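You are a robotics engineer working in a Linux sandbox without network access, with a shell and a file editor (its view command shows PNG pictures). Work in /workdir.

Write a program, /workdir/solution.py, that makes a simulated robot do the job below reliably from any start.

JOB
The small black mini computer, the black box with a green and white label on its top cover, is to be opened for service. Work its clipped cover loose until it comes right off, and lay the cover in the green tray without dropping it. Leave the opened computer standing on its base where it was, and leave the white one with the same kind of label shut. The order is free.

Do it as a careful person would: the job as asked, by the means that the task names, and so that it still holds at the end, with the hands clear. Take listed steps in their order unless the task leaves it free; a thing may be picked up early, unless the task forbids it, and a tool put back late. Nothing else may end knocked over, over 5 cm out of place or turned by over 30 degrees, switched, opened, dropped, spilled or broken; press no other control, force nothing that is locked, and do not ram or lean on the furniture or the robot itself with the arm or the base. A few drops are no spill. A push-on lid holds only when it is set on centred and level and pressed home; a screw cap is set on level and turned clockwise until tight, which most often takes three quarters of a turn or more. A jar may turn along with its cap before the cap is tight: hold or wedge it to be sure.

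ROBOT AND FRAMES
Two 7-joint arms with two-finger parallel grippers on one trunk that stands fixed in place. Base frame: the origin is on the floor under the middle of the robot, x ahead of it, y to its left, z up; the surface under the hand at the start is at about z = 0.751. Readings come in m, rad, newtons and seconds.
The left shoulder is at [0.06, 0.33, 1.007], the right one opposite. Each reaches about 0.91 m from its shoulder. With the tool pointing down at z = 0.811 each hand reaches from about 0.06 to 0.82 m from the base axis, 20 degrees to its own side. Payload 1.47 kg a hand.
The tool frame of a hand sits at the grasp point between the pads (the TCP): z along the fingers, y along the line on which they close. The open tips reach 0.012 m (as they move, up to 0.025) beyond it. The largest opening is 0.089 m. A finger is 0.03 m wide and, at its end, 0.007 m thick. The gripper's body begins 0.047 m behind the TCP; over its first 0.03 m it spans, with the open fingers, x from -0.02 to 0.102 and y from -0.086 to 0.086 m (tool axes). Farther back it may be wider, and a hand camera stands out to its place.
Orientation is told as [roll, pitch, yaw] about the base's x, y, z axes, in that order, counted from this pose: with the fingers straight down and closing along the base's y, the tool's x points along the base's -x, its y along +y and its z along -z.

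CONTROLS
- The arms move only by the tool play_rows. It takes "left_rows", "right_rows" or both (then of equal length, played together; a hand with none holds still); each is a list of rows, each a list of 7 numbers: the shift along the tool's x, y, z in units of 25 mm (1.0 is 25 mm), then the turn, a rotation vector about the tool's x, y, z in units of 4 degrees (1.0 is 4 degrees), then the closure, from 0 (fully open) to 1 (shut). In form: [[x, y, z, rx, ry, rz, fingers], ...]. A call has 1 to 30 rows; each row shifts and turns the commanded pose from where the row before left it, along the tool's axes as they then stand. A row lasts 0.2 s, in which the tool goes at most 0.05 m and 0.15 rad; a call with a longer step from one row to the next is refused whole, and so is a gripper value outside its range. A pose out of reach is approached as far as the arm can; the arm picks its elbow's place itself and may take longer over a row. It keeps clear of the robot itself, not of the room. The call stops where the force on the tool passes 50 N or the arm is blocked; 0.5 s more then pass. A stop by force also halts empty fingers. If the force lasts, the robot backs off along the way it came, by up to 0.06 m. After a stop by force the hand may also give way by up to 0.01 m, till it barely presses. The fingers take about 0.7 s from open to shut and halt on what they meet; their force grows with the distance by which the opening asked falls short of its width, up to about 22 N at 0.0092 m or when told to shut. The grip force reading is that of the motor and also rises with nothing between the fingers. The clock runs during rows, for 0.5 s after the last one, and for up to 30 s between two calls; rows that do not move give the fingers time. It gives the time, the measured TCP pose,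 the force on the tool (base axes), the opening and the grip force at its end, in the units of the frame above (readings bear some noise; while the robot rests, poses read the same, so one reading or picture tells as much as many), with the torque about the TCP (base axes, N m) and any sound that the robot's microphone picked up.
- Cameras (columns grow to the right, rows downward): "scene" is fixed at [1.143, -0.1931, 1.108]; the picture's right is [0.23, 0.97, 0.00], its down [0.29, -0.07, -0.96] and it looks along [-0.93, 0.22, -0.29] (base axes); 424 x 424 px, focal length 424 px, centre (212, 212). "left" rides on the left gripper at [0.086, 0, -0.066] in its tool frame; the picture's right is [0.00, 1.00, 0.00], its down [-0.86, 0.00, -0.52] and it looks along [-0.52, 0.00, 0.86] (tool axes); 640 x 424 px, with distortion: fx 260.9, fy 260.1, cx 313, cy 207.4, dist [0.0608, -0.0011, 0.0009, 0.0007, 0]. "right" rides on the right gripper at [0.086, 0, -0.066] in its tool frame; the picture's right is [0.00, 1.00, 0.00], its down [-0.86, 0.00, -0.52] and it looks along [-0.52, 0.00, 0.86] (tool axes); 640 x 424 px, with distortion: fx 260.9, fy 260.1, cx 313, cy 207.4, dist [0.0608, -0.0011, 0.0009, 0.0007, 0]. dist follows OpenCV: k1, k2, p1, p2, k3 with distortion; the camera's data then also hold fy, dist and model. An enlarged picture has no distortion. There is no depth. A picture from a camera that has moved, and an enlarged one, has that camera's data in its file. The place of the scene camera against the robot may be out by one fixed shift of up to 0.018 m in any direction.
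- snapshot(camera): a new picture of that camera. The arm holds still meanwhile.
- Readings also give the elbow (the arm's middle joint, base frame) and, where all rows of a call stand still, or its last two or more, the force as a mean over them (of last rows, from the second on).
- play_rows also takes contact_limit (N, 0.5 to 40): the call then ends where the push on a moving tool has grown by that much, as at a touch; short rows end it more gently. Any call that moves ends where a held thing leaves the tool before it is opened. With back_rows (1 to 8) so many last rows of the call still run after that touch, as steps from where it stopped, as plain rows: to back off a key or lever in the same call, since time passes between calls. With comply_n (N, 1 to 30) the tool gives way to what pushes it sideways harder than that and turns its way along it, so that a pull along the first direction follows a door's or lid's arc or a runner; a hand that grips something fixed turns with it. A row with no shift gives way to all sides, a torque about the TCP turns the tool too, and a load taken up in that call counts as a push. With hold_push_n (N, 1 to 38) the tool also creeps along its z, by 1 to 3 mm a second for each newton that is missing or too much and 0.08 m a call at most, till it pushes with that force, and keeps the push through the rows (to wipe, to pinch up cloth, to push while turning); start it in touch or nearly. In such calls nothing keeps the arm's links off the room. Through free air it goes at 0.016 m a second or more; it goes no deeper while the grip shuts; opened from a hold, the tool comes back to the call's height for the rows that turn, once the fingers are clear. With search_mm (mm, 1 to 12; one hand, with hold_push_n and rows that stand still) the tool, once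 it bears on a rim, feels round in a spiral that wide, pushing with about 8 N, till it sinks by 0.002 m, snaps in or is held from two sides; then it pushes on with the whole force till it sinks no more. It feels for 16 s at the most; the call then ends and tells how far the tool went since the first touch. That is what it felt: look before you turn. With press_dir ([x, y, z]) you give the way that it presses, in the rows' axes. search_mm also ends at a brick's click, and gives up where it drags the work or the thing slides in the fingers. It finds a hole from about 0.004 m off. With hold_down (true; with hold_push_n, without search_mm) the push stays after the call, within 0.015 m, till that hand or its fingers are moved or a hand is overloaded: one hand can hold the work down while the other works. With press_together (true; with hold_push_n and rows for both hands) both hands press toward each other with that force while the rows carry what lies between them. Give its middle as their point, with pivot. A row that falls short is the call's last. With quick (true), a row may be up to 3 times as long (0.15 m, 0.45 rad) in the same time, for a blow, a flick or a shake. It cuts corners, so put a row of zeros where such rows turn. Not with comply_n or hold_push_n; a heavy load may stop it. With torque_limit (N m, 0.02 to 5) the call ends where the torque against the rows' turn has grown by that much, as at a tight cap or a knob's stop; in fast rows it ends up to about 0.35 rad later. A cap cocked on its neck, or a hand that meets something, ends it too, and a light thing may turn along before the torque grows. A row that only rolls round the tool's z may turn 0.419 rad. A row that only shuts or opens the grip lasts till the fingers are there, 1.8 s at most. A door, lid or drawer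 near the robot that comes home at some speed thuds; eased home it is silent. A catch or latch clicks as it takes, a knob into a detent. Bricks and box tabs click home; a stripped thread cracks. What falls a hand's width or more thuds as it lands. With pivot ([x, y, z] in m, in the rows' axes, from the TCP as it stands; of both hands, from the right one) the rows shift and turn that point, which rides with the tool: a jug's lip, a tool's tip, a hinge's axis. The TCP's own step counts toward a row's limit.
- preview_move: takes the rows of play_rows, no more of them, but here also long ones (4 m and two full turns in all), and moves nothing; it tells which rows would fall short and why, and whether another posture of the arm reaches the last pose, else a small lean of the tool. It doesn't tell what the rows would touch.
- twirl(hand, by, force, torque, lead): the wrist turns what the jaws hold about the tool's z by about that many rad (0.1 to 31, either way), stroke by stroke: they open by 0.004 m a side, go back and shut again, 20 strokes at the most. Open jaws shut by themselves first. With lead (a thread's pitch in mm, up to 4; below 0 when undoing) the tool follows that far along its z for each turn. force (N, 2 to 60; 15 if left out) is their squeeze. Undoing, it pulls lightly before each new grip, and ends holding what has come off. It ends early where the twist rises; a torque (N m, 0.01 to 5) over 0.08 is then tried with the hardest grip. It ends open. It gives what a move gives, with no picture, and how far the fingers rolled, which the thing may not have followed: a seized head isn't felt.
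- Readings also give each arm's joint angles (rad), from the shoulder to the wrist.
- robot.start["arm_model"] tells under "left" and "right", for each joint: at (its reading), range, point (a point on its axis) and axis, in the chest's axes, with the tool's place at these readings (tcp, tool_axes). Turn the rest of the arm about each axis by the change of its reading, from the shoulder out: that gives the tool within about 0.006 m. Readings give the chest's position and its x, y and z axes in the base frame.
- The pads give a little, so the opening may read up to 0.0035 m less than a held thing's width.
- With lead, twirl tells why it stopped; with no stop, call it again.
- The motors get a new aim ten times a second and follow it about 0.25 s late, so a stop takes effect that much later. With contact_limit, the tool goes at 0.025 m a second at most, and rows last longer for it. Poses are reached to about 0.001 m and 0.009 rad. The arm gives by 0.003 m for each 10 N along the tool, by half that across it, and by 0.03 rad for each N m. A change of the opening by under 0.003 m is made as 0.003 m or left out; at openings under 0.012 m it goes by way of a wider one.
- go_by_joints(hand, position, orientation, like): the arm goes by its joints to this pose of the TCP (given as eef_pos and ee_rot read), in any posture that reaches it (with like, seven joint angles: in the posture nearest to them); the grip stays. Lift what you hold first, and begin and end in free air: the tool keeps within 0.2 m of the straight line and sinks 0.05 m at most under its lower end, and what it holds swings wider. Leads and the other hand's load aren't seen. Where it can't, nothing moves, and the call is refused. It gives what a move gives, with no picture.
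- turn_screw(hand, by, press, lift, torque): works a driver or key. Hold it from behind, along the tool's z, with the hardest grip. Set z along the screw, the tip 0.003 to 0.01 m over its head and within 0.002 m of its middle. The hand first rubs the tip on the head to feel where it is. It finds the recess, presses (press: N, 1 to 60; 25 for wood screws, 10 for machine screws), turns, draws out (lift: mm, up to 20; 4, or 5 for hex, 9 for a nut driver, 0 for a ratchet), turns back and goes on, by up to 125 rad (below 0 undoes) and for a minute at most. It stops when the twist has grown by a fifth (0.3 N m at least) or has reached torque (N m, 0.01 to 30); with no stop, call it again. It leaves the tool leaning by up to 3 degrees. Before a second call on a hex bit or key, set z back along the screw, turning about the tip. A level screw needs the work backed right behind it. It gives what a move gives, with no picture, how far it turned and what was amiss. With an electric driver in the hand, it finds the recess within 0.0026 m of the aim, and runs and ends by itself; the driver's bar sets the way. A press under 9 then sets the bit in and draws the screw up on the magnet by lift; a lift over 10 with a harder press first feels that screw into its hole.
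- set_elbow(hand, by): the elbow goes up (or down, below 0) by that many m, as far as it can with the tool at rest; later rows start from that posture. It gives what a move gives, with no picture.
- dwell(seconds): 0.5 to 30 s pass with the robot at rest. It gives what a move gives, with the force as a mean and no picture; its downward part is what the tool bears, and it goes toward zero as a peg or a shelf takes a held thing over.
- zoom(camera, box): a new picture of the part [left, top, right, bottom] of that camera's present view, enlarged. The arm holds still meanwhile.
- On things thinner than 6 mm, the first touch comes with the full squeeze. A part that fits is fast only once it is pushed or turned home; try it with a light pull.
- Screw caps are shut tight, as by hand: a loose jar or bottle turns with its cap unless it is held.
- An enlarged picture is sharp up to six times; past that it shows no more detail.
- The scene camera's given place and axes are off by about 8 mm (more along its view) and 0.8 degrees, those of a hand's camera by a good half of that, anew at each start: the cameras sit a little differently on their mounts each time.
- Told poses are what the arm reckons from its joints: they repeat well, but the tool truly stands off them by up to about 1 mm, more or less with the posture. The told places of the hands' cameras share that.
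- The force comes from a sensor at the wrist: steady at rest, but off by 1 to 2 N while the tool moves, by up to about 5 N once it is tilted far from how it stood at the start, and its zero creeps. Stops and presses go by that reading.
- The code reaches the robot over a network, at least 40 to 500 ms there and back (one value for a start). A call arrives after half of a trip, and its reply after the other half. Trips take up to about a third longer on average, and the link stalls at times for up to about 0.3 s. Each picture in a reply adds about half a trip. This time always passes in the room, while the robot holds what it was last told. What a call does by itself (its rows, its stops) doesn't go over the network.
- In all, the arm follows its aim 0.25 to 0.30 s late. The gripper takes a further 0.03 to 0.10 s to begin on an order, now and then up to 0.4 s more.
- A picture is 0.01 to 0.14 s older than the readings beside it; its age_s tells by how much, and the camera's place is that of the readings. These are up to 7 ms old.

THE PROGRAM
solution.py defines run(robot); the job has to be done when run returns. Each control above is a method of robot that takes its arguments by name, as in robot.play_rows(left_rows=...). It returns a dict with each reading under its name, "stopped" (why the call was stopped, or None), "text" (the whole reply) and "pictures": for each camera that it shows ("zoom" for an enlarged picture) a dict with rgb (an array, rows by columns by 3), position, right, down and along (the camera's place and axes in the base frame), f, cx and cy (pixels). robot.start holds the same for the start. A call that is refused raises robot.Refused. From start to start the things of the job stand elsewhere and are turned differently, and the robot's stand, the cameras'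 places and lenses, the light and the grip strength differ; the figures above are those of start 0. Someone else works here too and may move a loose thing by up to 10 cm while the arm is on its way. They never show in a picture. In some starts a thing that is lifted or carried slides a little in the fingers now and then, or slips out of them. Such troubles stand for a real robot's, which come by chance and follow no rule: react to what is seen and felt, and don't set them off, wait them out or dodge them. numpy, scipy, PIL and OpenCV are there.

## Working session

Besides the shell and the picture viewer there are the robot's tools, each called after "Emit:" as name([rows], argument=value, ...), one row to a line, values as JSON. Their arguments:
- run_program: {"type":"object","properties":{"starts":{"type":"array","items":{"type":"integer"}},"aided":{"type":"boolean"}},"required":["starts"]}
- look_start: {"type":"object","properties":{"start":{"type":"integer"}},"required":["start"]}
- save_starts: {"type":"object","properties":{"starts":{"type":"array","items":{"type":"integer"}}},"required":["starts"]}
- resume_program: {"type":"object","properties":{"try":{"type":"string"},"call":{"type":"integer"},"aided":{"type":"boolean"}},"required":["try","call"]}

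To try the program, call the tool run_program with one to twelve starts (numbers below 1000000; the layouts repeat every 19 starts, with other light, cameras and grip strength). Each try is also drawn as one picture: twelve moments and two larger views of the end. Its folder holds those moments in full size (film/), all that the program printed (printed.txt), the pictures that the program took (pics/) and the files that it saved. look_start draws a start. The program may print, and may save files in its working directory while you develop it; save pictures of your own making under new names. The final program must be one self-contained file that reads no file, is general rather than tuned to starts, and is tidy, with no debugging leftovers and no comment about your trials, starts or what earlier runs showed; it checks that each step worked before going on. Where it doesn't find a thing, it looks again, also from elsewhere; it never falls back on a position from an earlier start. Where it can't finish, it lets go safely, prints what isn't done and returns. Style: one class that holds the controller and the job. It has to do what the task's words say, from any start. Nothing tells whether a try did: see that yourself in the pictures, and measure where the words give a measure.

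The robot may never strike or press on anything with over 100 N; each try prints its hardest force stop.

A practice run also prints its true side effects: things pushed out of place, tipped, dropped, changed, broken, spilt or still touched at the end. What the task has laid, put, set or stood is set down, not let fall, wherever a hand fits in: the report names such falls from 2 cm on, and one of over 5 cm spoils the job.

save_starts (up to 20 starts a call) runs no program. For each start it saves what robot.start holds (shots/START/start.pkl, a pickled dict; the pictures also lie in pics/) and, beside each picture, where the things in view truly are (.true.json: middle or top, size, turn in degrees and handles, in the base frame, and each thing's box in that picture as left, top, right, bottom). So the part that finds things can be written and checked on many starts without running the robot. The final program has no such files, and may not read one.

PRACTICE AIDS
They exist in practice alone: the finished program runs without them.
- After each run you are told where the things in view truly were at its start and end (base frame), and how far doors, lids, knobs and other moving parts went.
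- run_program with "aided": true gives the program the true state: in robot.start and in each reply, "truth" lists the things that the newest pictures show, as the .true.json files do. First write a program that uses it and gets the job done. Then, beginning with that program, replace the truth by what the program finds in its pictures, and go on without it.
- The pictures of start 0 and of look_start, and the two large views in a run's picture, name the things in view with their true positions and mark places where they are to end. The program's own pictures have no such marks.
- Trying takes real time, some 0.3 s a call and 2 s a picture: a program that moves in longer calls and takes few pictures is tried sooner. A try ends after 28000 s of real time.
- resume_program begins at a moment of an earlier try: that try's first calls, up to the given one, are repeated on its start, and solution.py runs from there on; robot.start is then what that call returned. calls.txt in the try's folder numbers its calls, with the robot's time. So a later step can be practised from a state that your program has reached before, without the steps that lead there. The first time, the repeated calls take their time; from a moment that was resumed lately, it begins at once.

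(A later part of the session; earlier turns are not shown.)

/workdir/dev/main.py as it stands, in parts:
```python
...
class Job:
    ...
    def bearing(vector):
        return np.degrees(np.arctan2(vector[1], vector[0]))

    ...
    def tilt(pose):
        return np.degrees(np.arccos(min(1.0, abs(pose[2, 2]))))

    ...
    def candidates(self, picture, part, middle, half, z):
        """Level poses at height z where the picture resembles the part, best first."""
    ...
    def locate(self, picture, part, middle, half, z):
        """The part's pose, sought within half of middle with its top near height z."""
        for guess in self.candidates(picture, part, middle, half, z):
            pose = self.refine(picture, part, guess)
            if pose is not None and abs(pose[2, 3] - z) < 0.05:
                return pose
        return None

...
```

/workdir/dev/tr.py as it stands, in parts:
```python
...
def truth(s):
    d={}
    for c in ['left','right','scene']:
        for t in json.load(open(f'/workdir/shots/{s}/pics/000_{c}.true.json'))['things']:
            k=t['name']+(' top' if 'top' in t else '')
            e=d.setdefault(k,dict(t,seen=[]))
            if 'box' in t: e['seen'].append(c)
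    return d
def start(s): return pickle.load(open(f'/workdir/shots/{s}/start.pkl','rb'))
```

```bash
cd /workdir; cat dev/main.py
```

```text
"""Open the black mini computer and lay its cover in the green tray.

The computer is too light to stay put under a pull, and too low for a finger to
take its base alone on the desk. So the left hand lifts it by the cover, the
right hand clamps the base from the side, and the left hand pulls the cover off,
lays it in the tray, takes the base over and sets it back in its place.

Poses are 4 x 4 matrices in the base frame. A part's frame lies in the middle of
its top, with x toward the ports and z up. Lengths are in m, angles in degrees.
"""
import cv2
import numpy as np
from scipy.optimize import least_squares
from scipy.spatial.transform import Rotation

LEFT, RIGHT = "left", "right"
SHOULDER = {LEFT: np.array([0.06, 0.33]), RIGHT: np.array([0.06, -0.33])}
TOOL_DOWN = np.diag([-1.0, 1.0, -1.0])
FULL_OPENING = 0.089
FINGER_HALF_WIDTH = 0.015
TIP_REACH = ([0.004, 0.044, 0.064, 0.071, 0.080, 0.089],      # opening
             [0.025, 0.0235, 0.020, 0.018, 0.0153, 0.012])    # tips beyond the TCP
UPRIGHT_REACH = 0.70        # from the shoulder, with the fingers straight down
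HAND_LENGTH = 0.25          # from the wrist to the TCP
TOP_POSTURE = [0.3, 0.1, 0.0, 1.7, 0.0, 1.3, 0.3]        # left arm, camera on the far side
SIDE_POSTURE = [0.0, 0.6, -0.2, 2.0, 2.5, 1.3, -2.7]     # right arm, wrist above a level hand

DESK_GUESS = 0.751
BOX_HEIGHT = 0.027          # computer with its cover
TRAY_SIDE, TRAY_HEIGHT, TRAY_FLOOR = 0.150, 0.028, 0.002

# A part's look: patches (x0, x1, y0, y1, z, colour) to find it by, and rectangles
# (x0, x1, y0, y1, z, colour weights, sides) whose edges give its exact pose.
BLACK, WHITE, TEAL = (60, 60, 58), (215, 215, 200), (60, 135, 110)
BOARD, METAL = (30, 95, 50), (190, 190, 185)
RED_PLANE, LABEL_PLANE = (1, 0, 0), (-1, 2, 0)
COVER = {
    "name": "cover", "height": 0.009, "width": 0.064, "find_z": 0.0,
    "patches": [(-0.044, 0.044, -0.028, 0.028, 0.0, BLACK),
                (-0.0295, -0.0135, -0.014, 0.014, 0.0, WHITE),
                (-0.0135, 0.0325, -0.014, 0.014, 0.0, TEAL)],
    "edges": [(-0.0295, 0.0325, -0.014, 0.014, 0.0, LABEL_PLANE, "xXyY"),
              (-0.0295, -0.0135, -0.014, 0.014, 0.0, RED_PLANE, "X")],
}
BASE = {
    "name": "base", "height": 0.022, "width": 0.0624, "find_z": -0.010,
    "patches": [(-0.046, 0.046, -0.031, 0.031, 0.0, BLACK),
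                (-0.041, 0.043, -0.026, 0.026, -0.014, BOARD),
                (0.0243, 0.044, 0.005, 0.0203, -0.0015, METAL),
                (0.0286, 0.044, -0.0197, -0.0047, -0.0065, METAL),
                (-0.0158, -0.0008, -0.0052, 0.0098, -0.012, METAL),
                (-0.0372, -0.0254, -0.0165, -0.0045, -0.013, METAL)],
    "edges": [(0.0243, 0.040, 0.005, 0.0203, -0.0015, RED_PLANE, "xy"),
              (0.0286, 0.038, -0.0197, -0.0047, -0.0065, RED_PLANE, "xyY"),
              (-0.0158, -0.0008, -0.0052, 0.0098, -0.012, RED_PLANE, "xXyY"),
              (-0.0372, -0.0254, -0.0165, -0.0045, -0.013, RED_PLANE, "xXyY")],
}

COVER_DEPTH = 0.009         # of the left fingertips under the cover's top
BASE_DEPTH = 0.012          # of the left fingertips under the base's rim
BASE_OFFSET = 0.015         # of the left fingers from the base's middle, clear of the clamp
CLAMP_DROP = 0.012          # of the right fingers' upper edge under the cover's top
CLAMP_SETBACK = 0.022       # of the right TCP from the computer's middle
CLAMP_SKEW = 25.0           # between the right hand and its arm's plane
WORK_HEIGHT = 0.127         # of the cover's top over the desk, while both hands work
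TRAVEL_HEIGHT = 0.31        # over the desk, clear of tall things
LOOK_HEIGHT = 0.06          # of the TCP over a part, for a close look
ATTEMPTS = 5


class Job:
    """The controller of both arms, their cameras, and the steps of the job."""

    def __init__(self, robot):
        self.robot = robot
        self.state = robot.start
        self.closure = {LEFT: 0.0, RIGHT: 0.0}
        self.camera_shift = np.zeros(3)     # left camera's mounting error, tool axes
        self.desk = DESK_GUESS
        self.home = None                    # where the closed computer stood
        self.tray = None                    # middle of the tray, x and y
        self.station = None                 # where the two hands meet
        self.popped = False

    # ---------------------------------------------------------------- geometry

    @staticmethod
    def frame(position=(0, 0, 0), yaw=0.0, pitch=0.0):
        pose = np.eye(4)
        pose[:3, :3] = Rotation.from_euler("yz", [pitch, yaw], degrees=True).as_matrix()
        pose[:3, 3] = position
        return pose

    @staticmethod
    def apply(pose, points):
        return np.asarray(points) @ pose[:3, :3].T + pose[:3, 3]

    @staticmethod
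    def bearing(vector):
        return np.degrees(np.arctan2(vector[1], vector[0]))

    @staticmethod
    def tilt(pose):
        return np.degrees(np.arccos(min(1.0, abs(pose[2, 2]))))

    @staticmethod
    def apart(a, b):
        """Distance and angle between two poses."""
        angle = Rotation.from_matrix(a[:3, :3].T @ b[:3, :3]).magnitude()
        return np.linalg.norm(a[:3, 3] - b[:3, 3]), np.degrees(angle)

    def levelled(self, pose):
        return self.frame(pose[:3, 3], self.bearing(pose[:3, 0]))

    def raised(self, pose, by):
        return self.frame((0, 0, by)) @ pose

    def from_above(self, part_pose, height, along=0.0, turn=0.0):
        """Tool pose over a part, closing across it, the camera over the part's x."""
        return part_pose @ self.frame((along, 0, height), yaw=turn) @ np.diag([1, -1, -1, 1])

    def facing(self, part_pose, direction):
        """The part's frame, turned end for end if that brings its x nearer to direction."""
        ahead = self.frame(yaw=direction)[:3, 0]
        return part_pose if part_pose[:3, 0] @ ahead >= 0 else part_pose @ self.frame(yaw=180)

    # ------------------------------------------------------------------ vision

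    @staticmethod
    def project(picture, points):
        ray = np.asarray(points) - picture["position"]
        depth = np.maximum(ray @ picture["along"], 1e-3)
        x, y = ray @ picture["right"] / depth, ray @ picture["down"] / depth
        k1, k2, p1, p2, k3 = picture.get("dist", np.zeros(5))
        r2 = np.minimum(x * x + y * y, 9.0)
        radial = 1 + r2 * (k1 + r2 * (k2 + r2 * k3))
        u = x * radial + 2 * p1 * x * y + p2 * (r2 + 2 * x * x)
        v = y * radial + p1 * (r2 + 2 * y * y) + 2 * p2 * x * y
        return np.stack([picture["f"] * u + picture["cx"] - 0.5,
                         picture.get("fy", picture["f"]) * v + picture["cy"] - 0.5], -1)

    def sample(self, picture, image, points):
        """The image's values at a two-dimensional grid of points in space; 0 outside."""
        pixels = np.clip(self.project(picture, points), -10, 10000).astype(np.float32)
        return cv2.remap(image.astype(np.float32), pixels, None, cv2.INTER_LINEAR)

    @staticmethod
    def grid(middle, half, z, step):
        ticks = step * np.arange(-round(half / step), round(half / step) + 1)
        x, y = np.meshgrid(middle[0] + ticks, middle[1] + ticks, indexing="ij")
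        return np.stack([x, y, np.full_like(x, z)], -1)

    @staticmethod
    def features(rgb):
        red, green = rgb[..., 0], rgb[..., 1]
        return [np.sqrt(red + 10), np.sqrt(np.maximum(2 * green - red, 0) + 10)]

    def candidates(self, picture, part, middle, half, z):
        """Level poses at height z where the picture resembles the part, best first."""
        points = self.grid(middle, half + 0.05, z + part["find_z"], 0.002)
        view = self.features(self.sample(picture, picture["rgb"], points))
        window = self.grid((0, 0), 0.056, 0.0, 0.002)
        best = np.full(points.shape[:2], -1.0, np.float32)
        best_yaw = np.zeros_like(best)
        for yaw in range(0, 360, 10):
            x, y, _ = np.moveaxis(self.apply(self.frame(yaw=-yaw), window), -1, 0)
            drawing = np.zeros(window.shape, np.float32)
            for x0, x1, y0, y1, _, colour in part["patches"]:
                drawing[(x0 <= x) & (x < x1) & (y0 <= y) & (y < y1)] = colour
            mask = drawing.any(-1).astype(np.float32)
            product = spread = norm = 0.0
            for seen, drawn in zip(view, self.features(drawing)):
                drawn = (drawn - drawn[mask > 0].mean()) * mask
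                product += cv2.filter2D(seen, -1, drawn)
                spread += (cv2.filter2D(seen * seen, -1, mask)
                           - cv2.filter2D(seen, -1, mask) ** 2 / mask.sum())
                norm += (drawn ** 2).sum()
            score = product / np.sqrt(norm * np.maximum(spread, 0.05 * norm))
            best_yaw[score > best] = yaw
            best = np.maximum(best, score)
        peaks = (best == cv2.dilate(best, np.ones((15, 15), np.uint8))) & (best > 0.45)
        order = sorted(zip(*np.nonzero(peaks)), key=lambda at: -best[at])
        return [self.frame((*points[at][:2], z), best_yaw[at]) for at in order[:4]]

    @staticmethod
    def outline(part):
        """Points on the part's edges, their outward normals and their colour weights."""
        points, normals, weights = [], [], []
        for x0, x1, y0, y1, z, colour, sides in part["edges"]:
            ends = {"x": ((x0, y0), (x0, y1), (-1, 0)), "X": ((x1, y0), (x1, y1), (1, 0)),
                    "y": ((x0, y0), (x1, y0), (0, -1)), "Y": ((x0, y1), (x1, y1), (0, 1))}
            for side in sides:
                a, b, normal = map(np.array, ends[side])
                count = max(4, round(np.linalg.norm(b - a) / 0.003))
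                for share in np.linspace(0.15, 0.85, count):
                    points.append([*(a + share * (b - a)), z])
                    normals.append([*normal, 0])
                    weights.append(colour)
        return np.array(points), np.array(normals, float), np.array(weights, float)

    def refine(self, picture, part, pose):
        """Fit the pose to the part's edges; None if too few of them agree with it."""
        points, normals, weights = self.outline(part)
        image = cv2.GaussianBlur(picture["rgb"].astype(np.float32), (0, 0), 0.7)
        guess, rows = pose, np.arange(len(points))
        for span in (0.006, 0.004, 0.002, 0.0015):
            steps = np.arange(-span - 0.0006, span + 0.00061, 0.0001)
            probes = points[:, None] + normals[:, None] * steps[:, None]
            colours = self.sample(picture, image, self.apply(pose, probes))
            profile = (colours * weights[:, None]).sum(-1)
            fall = profile[:, :-12] - profile[:, 12:]
            at = fall.argmax(1)
            clear = fall[rows, at] > np.maximum(3.0, 0.2 * np.median(fall[rows, at]))
            if clear.mean() < 0.6:
                return None
            rays = self.apply(pose, probes[rows, at + 6]) - picture["position"]

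            def misses(trial):
                inverse = np.linalg.inv(trial)
                eye, way = self.apply(inverse, picture["position"]), rays @ inverse[:3, :3].T
                hits = eye + way * ((points[:, 2] - eye[2]) / way[:, 2])[:, None]
                return ((hits - points) * normals).sum(1)

            def changed(change):
                step = self.frame(change[:3])
                step[:3, :3] = Rotation.from_rotvec(change[3:]).as_matrix()
                return guess @ step

            fit = least_squares(
                lambda change: np.r_[misses(changed(change))[clear] / 0.0003, change[3:5] / 0.1],
                np.zeros(6), loss="soft_l1", x_scale=[1, 1, 1, 20, 20, 20])
            pose = changed(fit.x)
        agree = clear & (np.abs(misses(pose)) < 0.0007)
        return pose if agree.mean() > 0.75 else None

    def locate(self, picture, part, middle, half, z):
        """The part's pose, sought within half of middle with its top near height z."""
        for guess in self.candidates(picture, part, middle, half, z):
            pose = self.refine(picture, part, guess)
            if pose is not None and abs(pose[2, 3] - z) < 0.05:
                return pose
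        return None

    def unhidden(self, picture, hand):
        """1 where the picture shows the room, 0 where the hand or its load may hide it."""
        inner = self.opening(hand) / 2 - 0.003
        boxes = [((-0.019, 0.019), (side * inner, side * (inner + 0.024)), (-0.05, 0.024))
                 for side in (-1, 1)]
        boxes.append(((-0.03, 0.03), (-0.09, 0.09), (-0.06, -0.015)))
        if self.holding(hand):
            boxes.append(((-0.055, 0.055), (-0.036, 0.036), (0.008, 0.024)))
        mask = np.ones(picture["rgb"].shape[:2], np.uint8)
        for box in boxes:
            corners = np.stack(np.meshgrid(*box), -1).reshape(-1, 3)
            pixels = self.project(picture, self.apply(self.tool(hand), corners))
            cv2.fillConvexPoly(mask, cv2.convexHull(pixels.astype(np.int32)), 0)
        return mask

    def locate_tray(self, picture, hand, middle, half):
        """x and y of the square that the green pixels fill best, or None."""
        red, green, blue = cv2.split(cv2.GaussianBlur(picture["rgb"].astype(np.float32), (0, 0), 1))
        is_green = (green > 1.2 * red + 2) & (green > 1.15 * blue)
        points = self.grid(middle, half + TRAY_SIDE, self.desk + 0.8 * TRAY_HEIGHT, 0.003)
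        shown = self.unhidden(picture, hand)
        votes = self.sample(picture, shown * (2.0 * is_green - 1), points)
        window = self.grid((0, 0), 0.75 * TRAY_SIDE, 0.0, 0.003)
        best, place = 0.2, None
        for yaw in range(0, 90, 5):
            square = np.abs(self.apply(self.frame(yaw=yaw), window)).max(-1) < TRAY_SIDE / 2
            score = cv2.filter2D(votes, -1, (square / square.sum()).astype(np.float32))
            if score.max() > best:
                best, place = score.max(), points[score > score.max() - 0.002].mean(0)[:2]
        return place

    def look(self, hand):
        self.state = self.robot.snapshot(camera=hand)
        picture = dict(self.state["pictures"][hand])
        if hand == LEFT:
            picture["position"] = picture["position"] + self.tool(LEFT)[:3, :3] @ self.camera_shift
        return picture

    # ------------------------------------------------------------------ motion

    def tool(self, hand):
        pose = self.frame(self.state[hand + "_eef_pos"])
        pose[:3, :3] = Rotation.from_euler("xyz", self.state[hand + "_ee_rot"]).as_matrix() @ TOOL_DOWN
        return pose

    def opening(self, hand):
        return self.state[hand + "_grip_width"]

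    def holding(self, hand):
        return self.closure[hand] > 0.4 and 0.055 < self.opening(hand) < 0.072
```

```bash
cd /workdir; cat dev/e6.py; cat dev/lib.py; cat dev/t1.py; cat dev/tr.py; cat dev/mont.py; ls runs
```

```text
def run(robot):
    d=Dev(robot)
    def rep(tag=''):
        l=d.last; ex=[x[:150] for x in l['text'].split('\n') if not x.startswith(('left_','right_','time','chest')) and 'joints allow' not in x]
        if ex: print('   !',tag,'t=%.0f'%l['time'],ex)
    d.rep=rep
    def st(tag):
        l=d.last; r=robot.snapshot(camera='scene'); T={t['name']:t for t in r['truth'] if 'centre' in t}
        print(tag,'t=%.0f'%l['time'],'w',l['left_grip_width'],l['right_grip_width'],'Fz',l['left_force'][2],'L',l['left_eef_pos'],[(n[-4:],T[n]['centre'],T[n]['yaw'],T[n]['tilt']) for n in('black mini computer','black computer lid','green dice tray') if n in T])
        return T
    def swing(a):
        p,R=d.pose('right'); S=np.array([0.06,-0.33,0]); n=int(abs(a)/2.5); rows=[]
        Q=Rot.from_euler('z',a/n,degrees=True).as_matrix()
        sh=R.T@(Q@(p-S)+S-p)/0.025; rv=np.degrees(Rot.from_matrix(R.T@Q@R).as_rotvec())/4
        d.play('swing',right_rows=[[*map(float,sh),*map(float,rv),d.grip['right']]]*n)
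    T=st('start')
    c=np.array(d.thing('black computer lid')['centre']); c[2]=0.778
    tr=np.array(d.thing('green dice tray')['centre'])
    p=d.pose('left')[0]; d.go('left',[p[0],p[1],1.05])
    gbj(d,'left',c+[0,0,0.22],ori(0,0,180),[0.3,0.1,0,1.7,0,1.3,0.3])
    Y=60; Rr=hor(Y); u=Rr[:,2]
    d.go('left',c+[0,0,0.05],ori(0,0,180),g=0.12)
    T=st('hover')
    if 'black computer lid' in T: c[:2]=T['black computer lid']['centre'][:2]
    y0=T['black computer lid']['yaw'] if 'black computer lid' in T else 0
    d.go('left',c+[0,0,0.05],ori(0,0,180+y0),g=0.12)
    top=c+[0,0,0.10]
    g=top-[0,0,0.009+0.003+0.015]-u*0.022
    gbj(d,'right',g-u*0.12+[0,0,0.05],Rr,[0.67,0.74,-0.11,1.95,2.65,1.2,-2.87])
    d.go('right',g-u*0.12,Rr,g=0.0)
    d.go('left',c+[0,0,0.013],ori(0,0,180+y0),step=0.01,contact_limit=5)
    d.setgrip('left',0.5); st('grip')
    d.go('left',top+[0,0,0.013],ori(0,0,180+y0),step=0.015); st('lift')
    if d.last['left_grip_width']<0.06 or d.last['stopped']: return
    d.go('left',top+[0,0,0.013],ori(0,0,180+Y))
    d.go('right',g,Rr,step=0.01,contact_limit=5)
    d.setgrip('right',0.5); st('both')
    d.go('left',top+[0,0,0.035],ori(0,0,180+Y),step=0.002); T=st('pull')
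    if 'green dice tray' in T: tr=np.array(T['green dice tray']['centre'])
    d.go('left',top+[0,0,0.05],ori(0,0,180+Y))
    d.go('right',g-u*0.10,Rr)
    swing(-60); T=st('swung'); print(d.last['right_joint angles'],d.last['right_eef_pos'])
    if 'green dice tray' in T: tr=np.array(T['green dice tray']['centre'])
    Rt=ori(0,0,130)@Rot.from_euler('y',8,degrees=True).as_matrix()
    d.go('left',[tr[0]-0.005,tr[1]+0.005,0.86],Rt); st('over')
    d.go('left',[tr[0]-0.005,tr[1]+0.005,0.80],Rt)
    d.go('left',[tr[0]-0.005,tr[1]+0.005,0.77],Rt,step=0.003,contact_limit=3)
    d.setgrip('left',0.2)
    d.go('left',[tr[0]-0.005,tr[1]+0.005,0.88],Rt); st('laid')
    d.go('left',top+[0,0,0.06],ori(0,0,180+Y),g=0.1)
    swing(60); d.go('right',g,Rr); st('back')
    d.go('left',top+u*0.015+[0,0,0.06],ori(0,0,180+Y))
    d.go('left',top+u*0.015+[0,0,0.003],ori(0,0,180+Y),step=0.005,contact_limit=4)
    d.setgrip('left',0.5); d.setgrip('right',0); st('taken')
    d.go('right',g-u*0.12,Rr)
    ax=ori(0,0,180+y0)[:,0]
    d.go('left',top+ax*0.015+[0,0,0.003],ori(0,0,180+y0))
    d.go('left',c+ax*0.015+[0,0,0.02],ori(0,0,180+y0),step=0.02)
    d.go('left',c+ax*0.015+[0,0,-0.005],ori(0,0,180+y0),step=0.003,contact_limit=3)
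    d.setgrip('left',0.15)
    d.go('left',top+[0,0,0.05],ori(0,0,180+y0)); st('end')
import warnings; warnings.filterwarnings('ignore')
import numpy as np, cv2, pickle
from scipy.spatial.transform import Rotation as Rot
R0=np.diag([-1.,1.,-1.])
def ori(r=0,p=0,y=0): return Rot.from_euler('xyz',[r,p,y],degrees=True).as_matrix()@R0
class Dev:
    def __init__(s,robot):
        s.r=robot; s.last=robot.start; s.grip={h:None for h in('left','right')}; s.n=0
        for h in s.grip: s.grip[h]=0.0
    def pose(s,h):
        return np.array(s.last[h+'_eef_pos']), Rot.from_euler('xyz',s.last[h+'_ee_rot']).as_matrix()@R0
    def rows(s,h,p,R=None,g=None,step=0.04,astep=0.13,n=None):
        p0,Ra=s.pose(h)
        if R is None: R=Ra
        if g is not None: s.grip[h]=g
        rv=Rot.from_matrix(Ra.T@R).as_rotvec(); d=np.array(p)-p0
        if n is None: n=max(1,int(np.ceil(max(np.linalg.norm(d)/step,np.linalg.norm(rv)/astep))))
        out=[];Rc=Ra
        for i in range(n):
            out.append([*(Rc.T@d/n/0.025),*(np.degrees(rv/n)/4),s.grip[h]])
            Rc=Rc@Rot.from_rotvec(rv/n).as_matrix()
        return [[float(x) for x in r] for r in out]
    def rep(s,tag=''):
        l=s.last
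        print(tag,'t=%.1f'%l['time'],'stop',l['stopped'])
        for h in('left','right'):
            print('   ',h,l[h+'_eef_pos'],np.degrees(l[h+'_ee_rot']).round(1).tolist(),'F',l[h+'_force'],'T',l[h+'_wrist_torque'],'w',l[h+'_grip_width'],l[h+'_grip_force'])
        extra=[x for x in l['text'].split('\n') if not x.startswith(('left_','right_','time','chest')) and 'joints allow' not in x]
        if extra: print('   ',extra)
    def play(s,tag='',**k):
        s.last=s.r.play_rows(**k); s.rep(tag); return s.last
    def go(s,h,p,R=None,g=None,step=0.04,astep=0.13,n=None,tag='',**k):
        rows=s.rows(h,p,R,g,step,astep,n)
        for i in range(0,len(rows),30):
            s.play(tag,**{h+'_rows':rows[i:i+30]},**k)
            if s.last['stopped']: break
        return s.last
    def setgrip(s,h,g,tag='grip'):
        s.grip[h]=g; return s.play(tag,**{h+'_rows':[[0,0,0,0,0,0,g]]*2})
    def snap(s,c,name):
        r=s.r.snapshot(camera=c); p=r['pictures'][c]; s.keep(p,name,r); return r
    def zoom(s,c,box,name):
        r=s.r.zoom(camera=c,box=[int(b) for b in box]); p=r['pictures']['zoom']; s.keep(p,name,r); return r
    def keep(s,p,name,r):
        cv2.imwrite(name+'.png',p['rgb'][:,:,::-1]); pickle.dump((p,r.get('truth')),open(name+'.pkl','wb'))
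    def thing(s,name,r=None):
        for t in (r or s.r.start)['truth']:
            if t['name']==name and 'centre' in t: return t
def proj(pic,P):
    d=np.atleast_2d(P)-pic['position']; z=d@pic['along']; x=d@pic['right']/z; y=d@pic['down']/z
    if 'dist' in pic:
        k1,k2,p1,p2,k3=pic['dist']; r2=x*x+y*y; k=1+k1*r2+k2*r2**2+k3*r2**3
        x,y=x*k+2*p1*x*y+p2*(r2+2*x*x), y*k+p1*(r2+2*y*y)+2*p2*x*y
    return np.c_[pic['f']*x+pic['cx'],pic.get('fy',pic['f'])*y+pic['cy']]
def hor(yaw,pitch=0):
    a,b=np.radians([yaw,pitch])
    z=np.array([np.cos(a)*np.cos(b),np.sin(a)*np.cos(b),-np.sin(b)])
    y=np.cross(z,[0,0,1]); y/=np.linalg.norm(y)
    return np.c_[np.cross(y,z),y,z]
def gbj(d,h,p,R,like):
    d.last=d.r.go_by_joints(hand=h,position=[float(x) for x in p],orientation=[float(x) for x in Rot.from_matrix(R@R0.T).as_euler('xyz')],like=like)
    d.rep('gbj'); print('   q',d.last[h+'_joint angles'])
import sys,time; sys.path.insert(0,'/workdir/dev')
from tr import *; import main as m; import numpy as np
class Rb: pass
for s in map(int,sys.argv[1:]):
    r=Rb(); r.start=start(s); j=m.Job(r); T=truth(s); out=f'{s}'
    c=np.array(T['black computer lid']['centre']); c[2]=0.778
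    for h in('left','right'):
        p=r.start['pictures'][h]; t=time.time()
        q=j.locate(p,m.COVER,(0.6,0.1),0.35,0.778)
        out+=f' | {h} '+('None' if q is None else f"{((q[:3,3]-c)*1000).round(0)} y{j.bearing(q[:3,0]):.0f} t{j.tilt(q):.0f}")
        tr=j.locate_tray(p,h,(0.55,-0.1),0.4)
        out+=' tray '+('None' if tr is None else str(((tr-T['green dice tray']['centre'][:2])*1000).round(0)) if 'green dice tray' in T else str(tr.round(3)))
    print(out,'%.1fs'%(time.time()-t))
import json,pickle,numpy as np
def truth(s):
    d={}
    for c in ['left','right','scene']:
        for t in json.load(open(f'/workdir/shots/{s}/pics/000_{c}.true.json'))['things']:
            k=t['name']+(' top' if 'top' in t else '')
            e=d.setdefault(k,dict(t,seen=[]))
            if 'box' in t: e['seen'].append(c)
    return d
def start(s): return pickle.load(open(f'/workdir/shots/{s}/start.pkl','rb'))
import sys
from PIL import Image
d=sys.argv[1]; cols=int(sys.argv[2]); ns=sys.argv[3:]
W=Image.new('RGB',(640*cols,424*((len(ns)+cols-1)//cols)))
for i,n in enumerate(ns):
    W.paste(Image.open(f'{d}/{n}.png'),(640*(i%cols),424*(i//cols)))
W.save('/workdir/dev/v.png')
002_start0
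003_start0
004_start0
005_start0
006_start18
007_start18
008_start2
008_start3
008_start4
008_start5
008_start6
008_start7
008_start8
008_start9
009_start6
010_start6
```

```bash
cd /workdir; python3 dev/mont.py runs/002_start0 2 a b c cz; cp dev/v.png dev/v1.png; python3 dev/mont.py runs/010_start6 2 a b az bz; cp dev/v.png dev/v2.png; ls runs/002_start0 runs/004_start0 runs/010_start6
```

```text
runs/002_start0:
a.pkl
a.png
az.pkl
az.png
b.pkl
b.png
bz.pkl
bz.png
c.pkl
c.png
calls.txt
cz.pkl
cz.png
d.pkl
d.png
dz.pkl
dz.png
e.pkl
e.png
ez.pkl
ez.png
f.pkl
f.png
film
film.png
pics
printed.txt
solution.py

runs/004_start0:
a.pkl
a.png
b.pkl
b.png
b1.pkl
b1.png
c.pkl
c.png
calls.txt
d.pkl
d.png
d2.pkl
d2.png
d3.pkl
d3.png
film
film.png
pics
printed.txt
solution.py

runs/010_start6:
a.pkl
a.png
az.pkl
az.png
b.pkl
b.png
bz.pkl
bz.png
calls.txt
film
film.png
pics
printed.txt
solution.py
```

View /workdir/dev/v1.png

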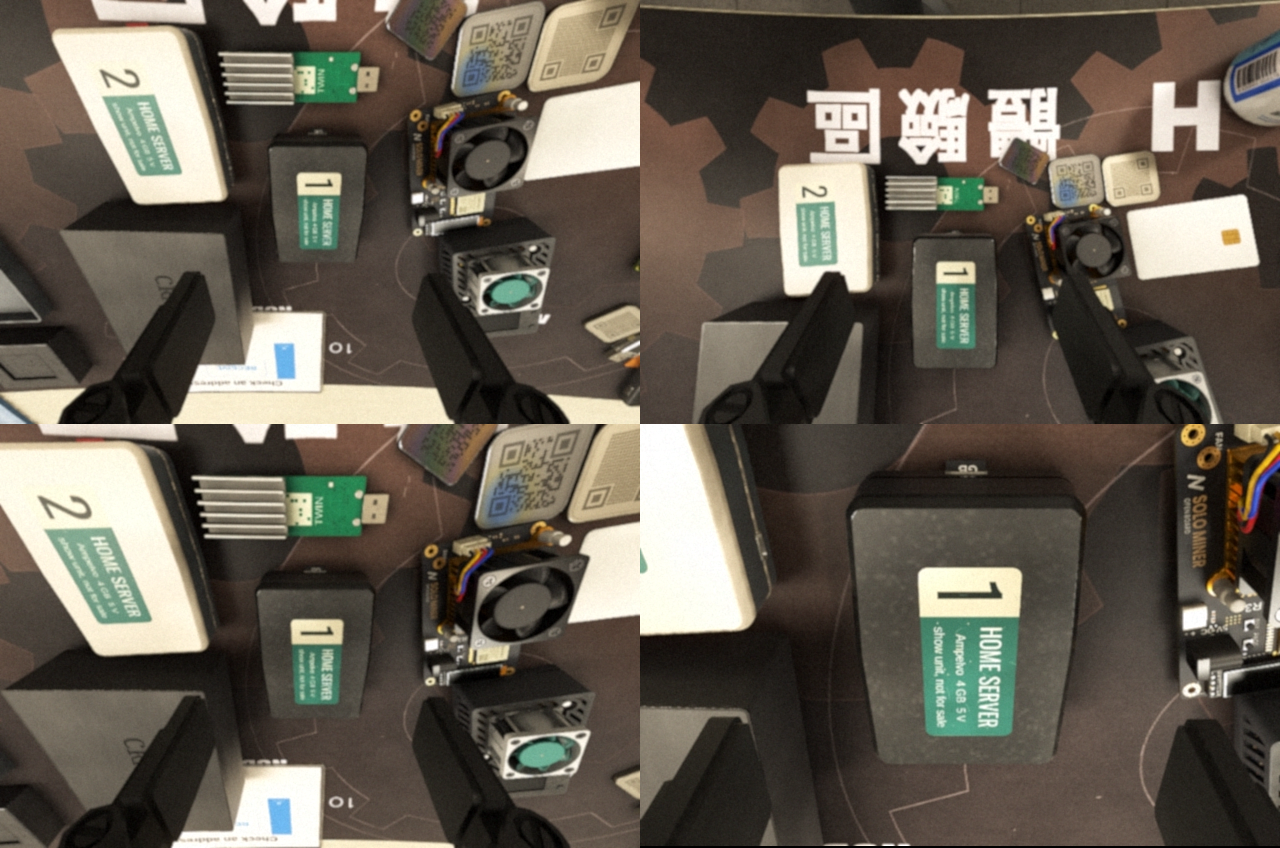

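View /workdir/dev/v2.png

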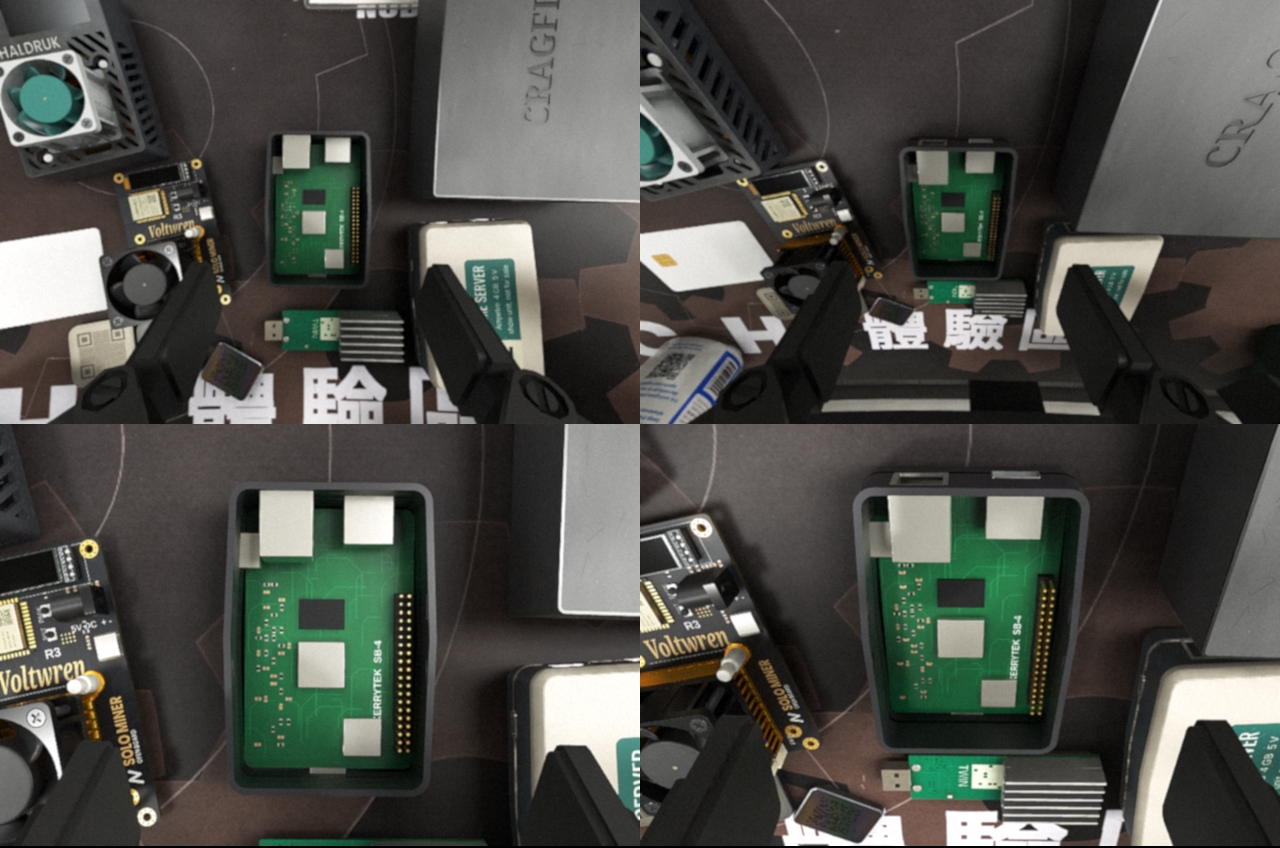

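View /workdir/start0/pics/000_scene.png

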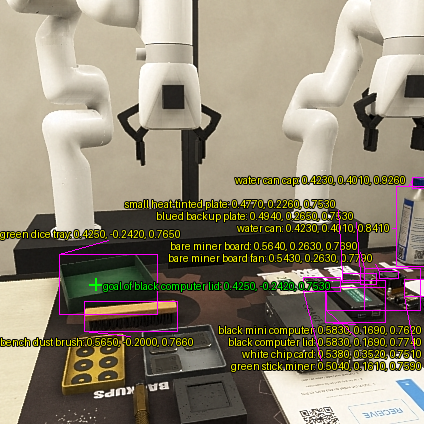

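```bash
cd /workdir; cat > dev/t2.py <<'E'
import sys,time,pickle; sys.path.insert(0,'/workdir/dev')
from tr import *; import main as m; import numpy as np
class Rb: pass
r=Rb(); r.start=start(0); j=m.Job(r)
def t(f,part,c):
    p,tr=pickle.load(open(f,'rb')); t0=time.time()
    cs=j.candidates(p,part,c,0.1,c[2])
    q=j.locate(p,part,c,0.1,c[2])
    print(f,len(cs),'None' if q is None else f"{((q[:3,3]-c)*1000).round(1)} y{j.bearing(q[:3,0]):.1f} t{j.tilt(q):.1f}",'dist %.3f'%np.linalg.norm(p['position']-c),p['along'].round(2),'%.1fs'%(time.time()-t0))
for n in 'a b c az bz cz'.split(): t(f'runs/002_start0/{n}.pkl',m.COVER,np.array([0.583,0.169,0.778]))
for n in 'a b az bz'.split(): t(f'runs/010_start6/{n}.pkl',m.BASE,np.array([0.634,0.12,0.773]))
E
python3 dev/t2.py; python3 - <<'E'
import pickle
p,tr=pickle.load(open('/workdir/runs/002_start0/a.pkl','rb'))
print([t for t in tr if 'black' in t['name']])
print({k:v for k,v in p.items() if k!='rgb'})
E
```

```text
runs/002_start0/a.pkl 4 [ 8.4  2.5 -3. ] y0.2 t0.6 dist 0.172 [ 0.52 -0.   -0.86] 0.7s
runs/002_start0/b.pkl 4 [ 6.5  2.3 -6.8] y-0.0 t0.1 dist 0.194 [ 0. -0. -1.] 0.7s
runs/002_start0/c.pkl 4 [ 8.4  2.4 -2.7] y0.2 t0.7 dist 0.147 [ 0.51  0.   -0.86] 0.7s
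runs/002_start0/az.pkl 4 [ 9.   2.5 -4.6] y0.1 t1.1 dist 0.172 [ 0.52 -0.   -0.86] 0.7s
runs/002_start0/bz.pkl 4 [ 7.   2.3 -8.6] y-0.2 t1.0 dist 0.194 [ 0. -0. -1.] 0.7s
runs/002_start0/cz.pkl 3 [ 8.9  2.3 -3.6] y0.1 t1.0 dist 0.147 [ 0.51  0.   -0.86] 0.7s
runs/010_start6/a.pkl 1 [-0.7 -2.5 -0.8] y-0.5 t0.9 dist 0.152 [ 0.  0. -1.] 0.7s
runs/010_start6/b.pkl 1 [-1.2 -2.2 -0.8] y-0.2 t0.7 dist 0.152 [-0.52  0.   -0.86] 0.7s
runs/010_start6/az.pkl 1 [-0.4 -2.3 -1.3] y-0.3 t0.7 dist 0.152 [ 0.  0. -1.] 0.7s
runs/010_start6/bz.pkl 1 [-1.1 -2.3 -1.1] y-0.1 t0.4 dist 0.152 [-0.51  0.01 -0.86] 0.7s
[{'name': 'black mini computer', 'centre': [0.583, 0.169, 0.762], 'size': [0.093, 0.062, 0.022], 'yaw': 0.0, 'tilt': 0, 'foot_top_z': [0.751, 0.773]}, {'name': 'black computer lid', 'centre': [0.583, 0.169, 0.774], 'size': [0.094, 0.064, 0.009], 'yaw': 0.0, 'tilt': 0, 'foot_top_z': [0.769, 0.778]}, {'name': 'black server memory card', 'centre': [0.54, 0.169, 0.755], 'size': [0.011, 0.001, 0.015], 'yaw': -90.0, 'tilt': 90, 'foot_top_z': [0.755, 0.756]}]
{'position': array([0.4959, 0.1684, 0.9265]), 'right': array([ 0.0014,  1.    , -0.0048]), 'down': array([0.8562, 0.0012, 0.5166]), 'along': array([ 0.5166, -0.0049, -0.8562]), 'f': 260.9, 'cx': 313.0, 'cy': 207.4, 'fy': 260.1, 'dist': array([ 0.0608, -0.0011,  0.0009,  0.0007,  0.    ]), 'model': 'radial', 'age_s': 0.04}
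```

```bash
cd /workdir; python3 - <<'E'
import sys; sys.path.insert(0,'dev')
from tr import *
T=truth(0)
for k,t in T.items():
    if 'centre' in t: print(k,(np.array(t['centre'][:2])-[0.583,0.169]).round(3),t['size'],t['foot_top_z'][1])
m=start(0)['arm_model']['left']
print(m if not isinstance(m,dict) else {k:(v if k!='joints' else [(j['range']) for j in v]) for k,v in m.items()})
E
grep -h -i -E "preview|short|stopp|touch" runs/*/printed.txt | cut -c1-260 | sort | uniq -c | sort -rn | head -20
```

```text
black mini computer [0. 0.] [0.093, 0.062, 0.022] 0.773
black computer lid [0. 0.] [0.094, 0.064, 0.009] 0.778
water can cap [-0.16   0.232] [0.04, 0.039, 0.016] 0.934
water can [-0.16   0.232] [0.063, 0.062, 0.18] 0.931
      1 left hand would fall short: row 6, 7, 8, 9, 10, 11 (row 6: the arm would meet the other arm; short by 0.034 m and 0.017 rad; no clear posture reaches the last pose from here)
      1 TOUCH 0.95 t=40.8 stop stopped in row 7 (right hand): the force on the tool changed by as much as was asked; the commanded pose now lies on the row's line, as far along as the tool got
      1 TOUCH 0.50 t=34.7 stop stopped in row 8 (right hand): the force on the tool changed by as much as was asked; the commanded pose now lies on the row's line, as far along as the tool got
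      1 TOUCH 0.28 t=28.2 stop stopped in row 9 (right hand): the force on the tool changed by as much as was asked; the commanded pose now lies on the row's line, as far along as the tool got
      1 TOUCH 0.20 t=21.6 stop stopped in row 10 (right hand): the force on the tool changed by as much as was asked; the commanded pose now lies on the row's line, as far along as the tool got
      1 TOUCH 0.10 t=14.9 stop stopped in row 12 (right hand): the force on the tool changed by as much as was asked; the commanded pose now lies on the row's line, as far along as the tool got
      1 TOUCH 0.00 t=7.9 stop stopped in row 13 (right hand): the force on the tool changed by as much as was asked; the commanded pose now lies on the row's line, as far along as the tool got
      1    !  t=91 ["stopped in row 8 (left hand): the force on the tool changed by as much as was asked; the commanded pose now lies on the row's line, as far along as th"]
      1    !  t=57 ["stopped in row 10 (left hand): the force on the tool changed by as much as was asked; the commanded pose now lies on the row's line, as far along as t"]
      1     ['right hand out of reach, approached as far as the arm can: row 10 (row 10: joint 7 at its end (1 is at the shoulder); short by 0.01 m and 0.07 rad)', "right joints allow a turn about the tool's z of: [6.283, 0.0]"]
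      1     ['right hand out of reach, approached as far as the arm can: row 1 (row 1: joint 7 at its end (1 is at the shoulder); short by 0.031 m and 0.087 rad)', "right joints allow a turn about the tool's z of: [6.109, 0.0]"]
      1     ['left hand out of reach, approached as far as the arm can: row 9 (row 9: joint 7 at its end (1 is at the shoulder); short by 0.002 m and 0.122 rad)', "left joints allow a turn about the tool's z of: [0.0, -6.109]"]
      1     ['left hand out of reach, approached as far as the arm can: row 1 (row 1: joint 7 at its end (1 is at the shoulder); short by 0.027 m and 0.122 rad)', "left joints allow a turn about the tool's z of: [0.0, -6.109]"]
      1     ['left hand out of reach, approached as far as the arm can: row 1 (row 1: joint 7 at its end (1 is at the shoulder); short by 0.005 m and 0.122 rad)', "left joints allow a turn about the tool's z of: [0.0, -6.109]"]
      1     ["right joints allow a turn about the tool's z of: [6.283, -1.222]", "stopped in row 9 (right hand): the force on the tool changed by as much as was asked; the commanded pose now lies on the row's line, as far along as the tool got"]
      1     ["right joints allow a turn about the tool's z of: [6.283, -1.222]", "stopped in row 8 (right hand): the force on the tool changed by as much as was asked; the commanded pose now lies on the row's line, as far along as the tool got"]
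      1     ["right joints allow a turn about the tool's z of: [6.283, -1.222]", "stopped in row 7 (right hand): the force on the tool changed by as much as was asked; the commanded pose now lies on the row's line, as far along as the tool got"]
      1     ["right joints allow a turn about the tool's z of: [6.283, -1.222]", "stopped in row 13 (right hand): the force on the tool changed by as much as was asked; the commanded pose now lies on the row's line, as far along as the tool got"]
      1     ["right joints allow a turn about the tool's z of: [6.283, -1.222]", "stopped in row 12 (right hand): the force on the tool changed by as much as was asked; the commanded pose now lies on the row's line, as far along as the tool got"]
      1     ["right joints allow a turn about the tool's z of: [6.283, -1.222]", "stopped in row 10 (right hand): the force on the tool changed by as much as was asked; the commanded pose now lies on the row's line, as far along as the tool got"]Traceback (most recent call last):
  File "<stdin>", line 5, in <module>
KeyError: 'size'
```

```bash
cd /workdir; python3 - <<'E'
import sys; sys.path.insert(0,'dev')
from tr import *
T=truth(0)
for k,t in T.items():
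    if 'centre' in t: print(k,(np.array(t['centre'][:2])-[0.583,0.169]).round(3),t.get('size'),t.get('foot_top_z',[0,0])[1])
m=start(0)['arm_model']['left']
print(m)
E
grep -h -B2 -A2 "would fall short" runs/*/printed.txt | cut -c1-400; grep -h -n preview runs/*/solution.py | cut -c1-250; grep -h -i "pop" runs/*/printed.txt | sort | uniq -c | cut -c1-200 | head -5
```

```text
black mini computer [0. 0.] [0.093, 0.062, 0.022] 0.773
black computer lid [0. 0.] [0.094, 0.064, 0.009] 0.778
water can cap [-0.16   0.232] [0.04, 0.039, 0.016] 0.934
water can [-0.16   0.232] [0.063, 0.062, 0.18] 0.931
bare miner board fan [-0.04   0.094] None 0
bare miner board [-0.019  0.094] [0.097, 0.057, 0.036] 0.787
blued backup plate [-0.089  0.096] [0.04, 0.04, 0.004] 0.755
square blank backup plate [-0.091  0.137] [0.04, 0.04, 0.004] 0.755
small heat-tinted plate [-0.106  0.057] [0.027, 0.034, 0.004] 0.754
green dice tray [-0.158 -0.411] [0.15, 0.15, 0.028] 0.779
bench dust brush [-0.018 -0.369] [0.14, 0.022, 0.03] 0.781
white chip card [-0.045  0.183] [0.054, 0.086, 0.001] 0.752
cased miner fan [0.056 0.136] None 0
black server memory card [-0.043  0.   ] [0.011, 0.001, 0.015] 0.756
green stick miner [-0.079 -0.008] [0.026, 0.017, 0.086] 0.768
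{'at': [1.33151, -0.44611, -1.04493, 2.09789, -0.39776, 1.30079, -2.69723], 'range': [[-3.05433, 3.05433], [-2.02458, 2.05949], [-3.05433, 3.05433], [-0.05236, 3.15905], [-3.05433, 3.05433], [-1.65806, 3.10669], [-3.05433, 3.05433]], 'point': [[0.06, 0.33, 0.0], [0.06, 0.33, 0.0], [0.03, 0.4528, 0.2643], [0.0798, 0.4405, 0.2757], [0.408, 0.3177, 0.2532], [0.408, 0.3177, 0.2532], [0.4766, 0.285, 0.1563]], 'axis': [[0.0, 0.0, -1.0], [0.9715, 0.237, 0.0], [0.1023, -0.4192, -0.9021], [0.3027, 0.877, -0.3732], [-0.8704, 0.4139, 0.2666], [0.4295, 0.9031, 0.0001], [-0.0002, -0.0001, 1.0]], 'slides': [False, False, False, False, False, False, False], 'tcp': [0.4767, 0.285, 0.0065], 'tool_axes': [[-1.0, -0.0005, -0.0002], [-0.0005, 1.0, 0.0001], [0.0002, 0.0001, -1.0]]}
up t=40 None w 0.064 0.0624 Fz -0.3 L [0.6818, 0.1199, 0.9976] [('uter', [0.682, 0.12, 0.861], 61.0, 0), (' lid', [0.682, 0.12, 0.979], 60.0, 1)] []
[0.283, 0.263, 1.1929] [0.2758, -0.1889, 1.155]
left hand would fall short: row 6, 7, 8, 9, 10, 11 (row 6: the arm would meet the other arm; short by 0.034 m and 0.017 rad; no clear posture reaches the last pose from here)
100:    print(robot.preview_move(left_rows=rows[:30])['text'][-400:])
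      1     ['heard: pop']
      1    !  t=38 ['heard: pop']
      1 both t=33 None w 0.064 0.0624 Fz 0.7 L [0.6829, 0.1198, 0.8915] [('uter', [0.682, 0.121, 0.861], 60.0, 0), (' lid', [0.683, 0.12, 0.873], 60.0, 0)] ['heard: pop']
```

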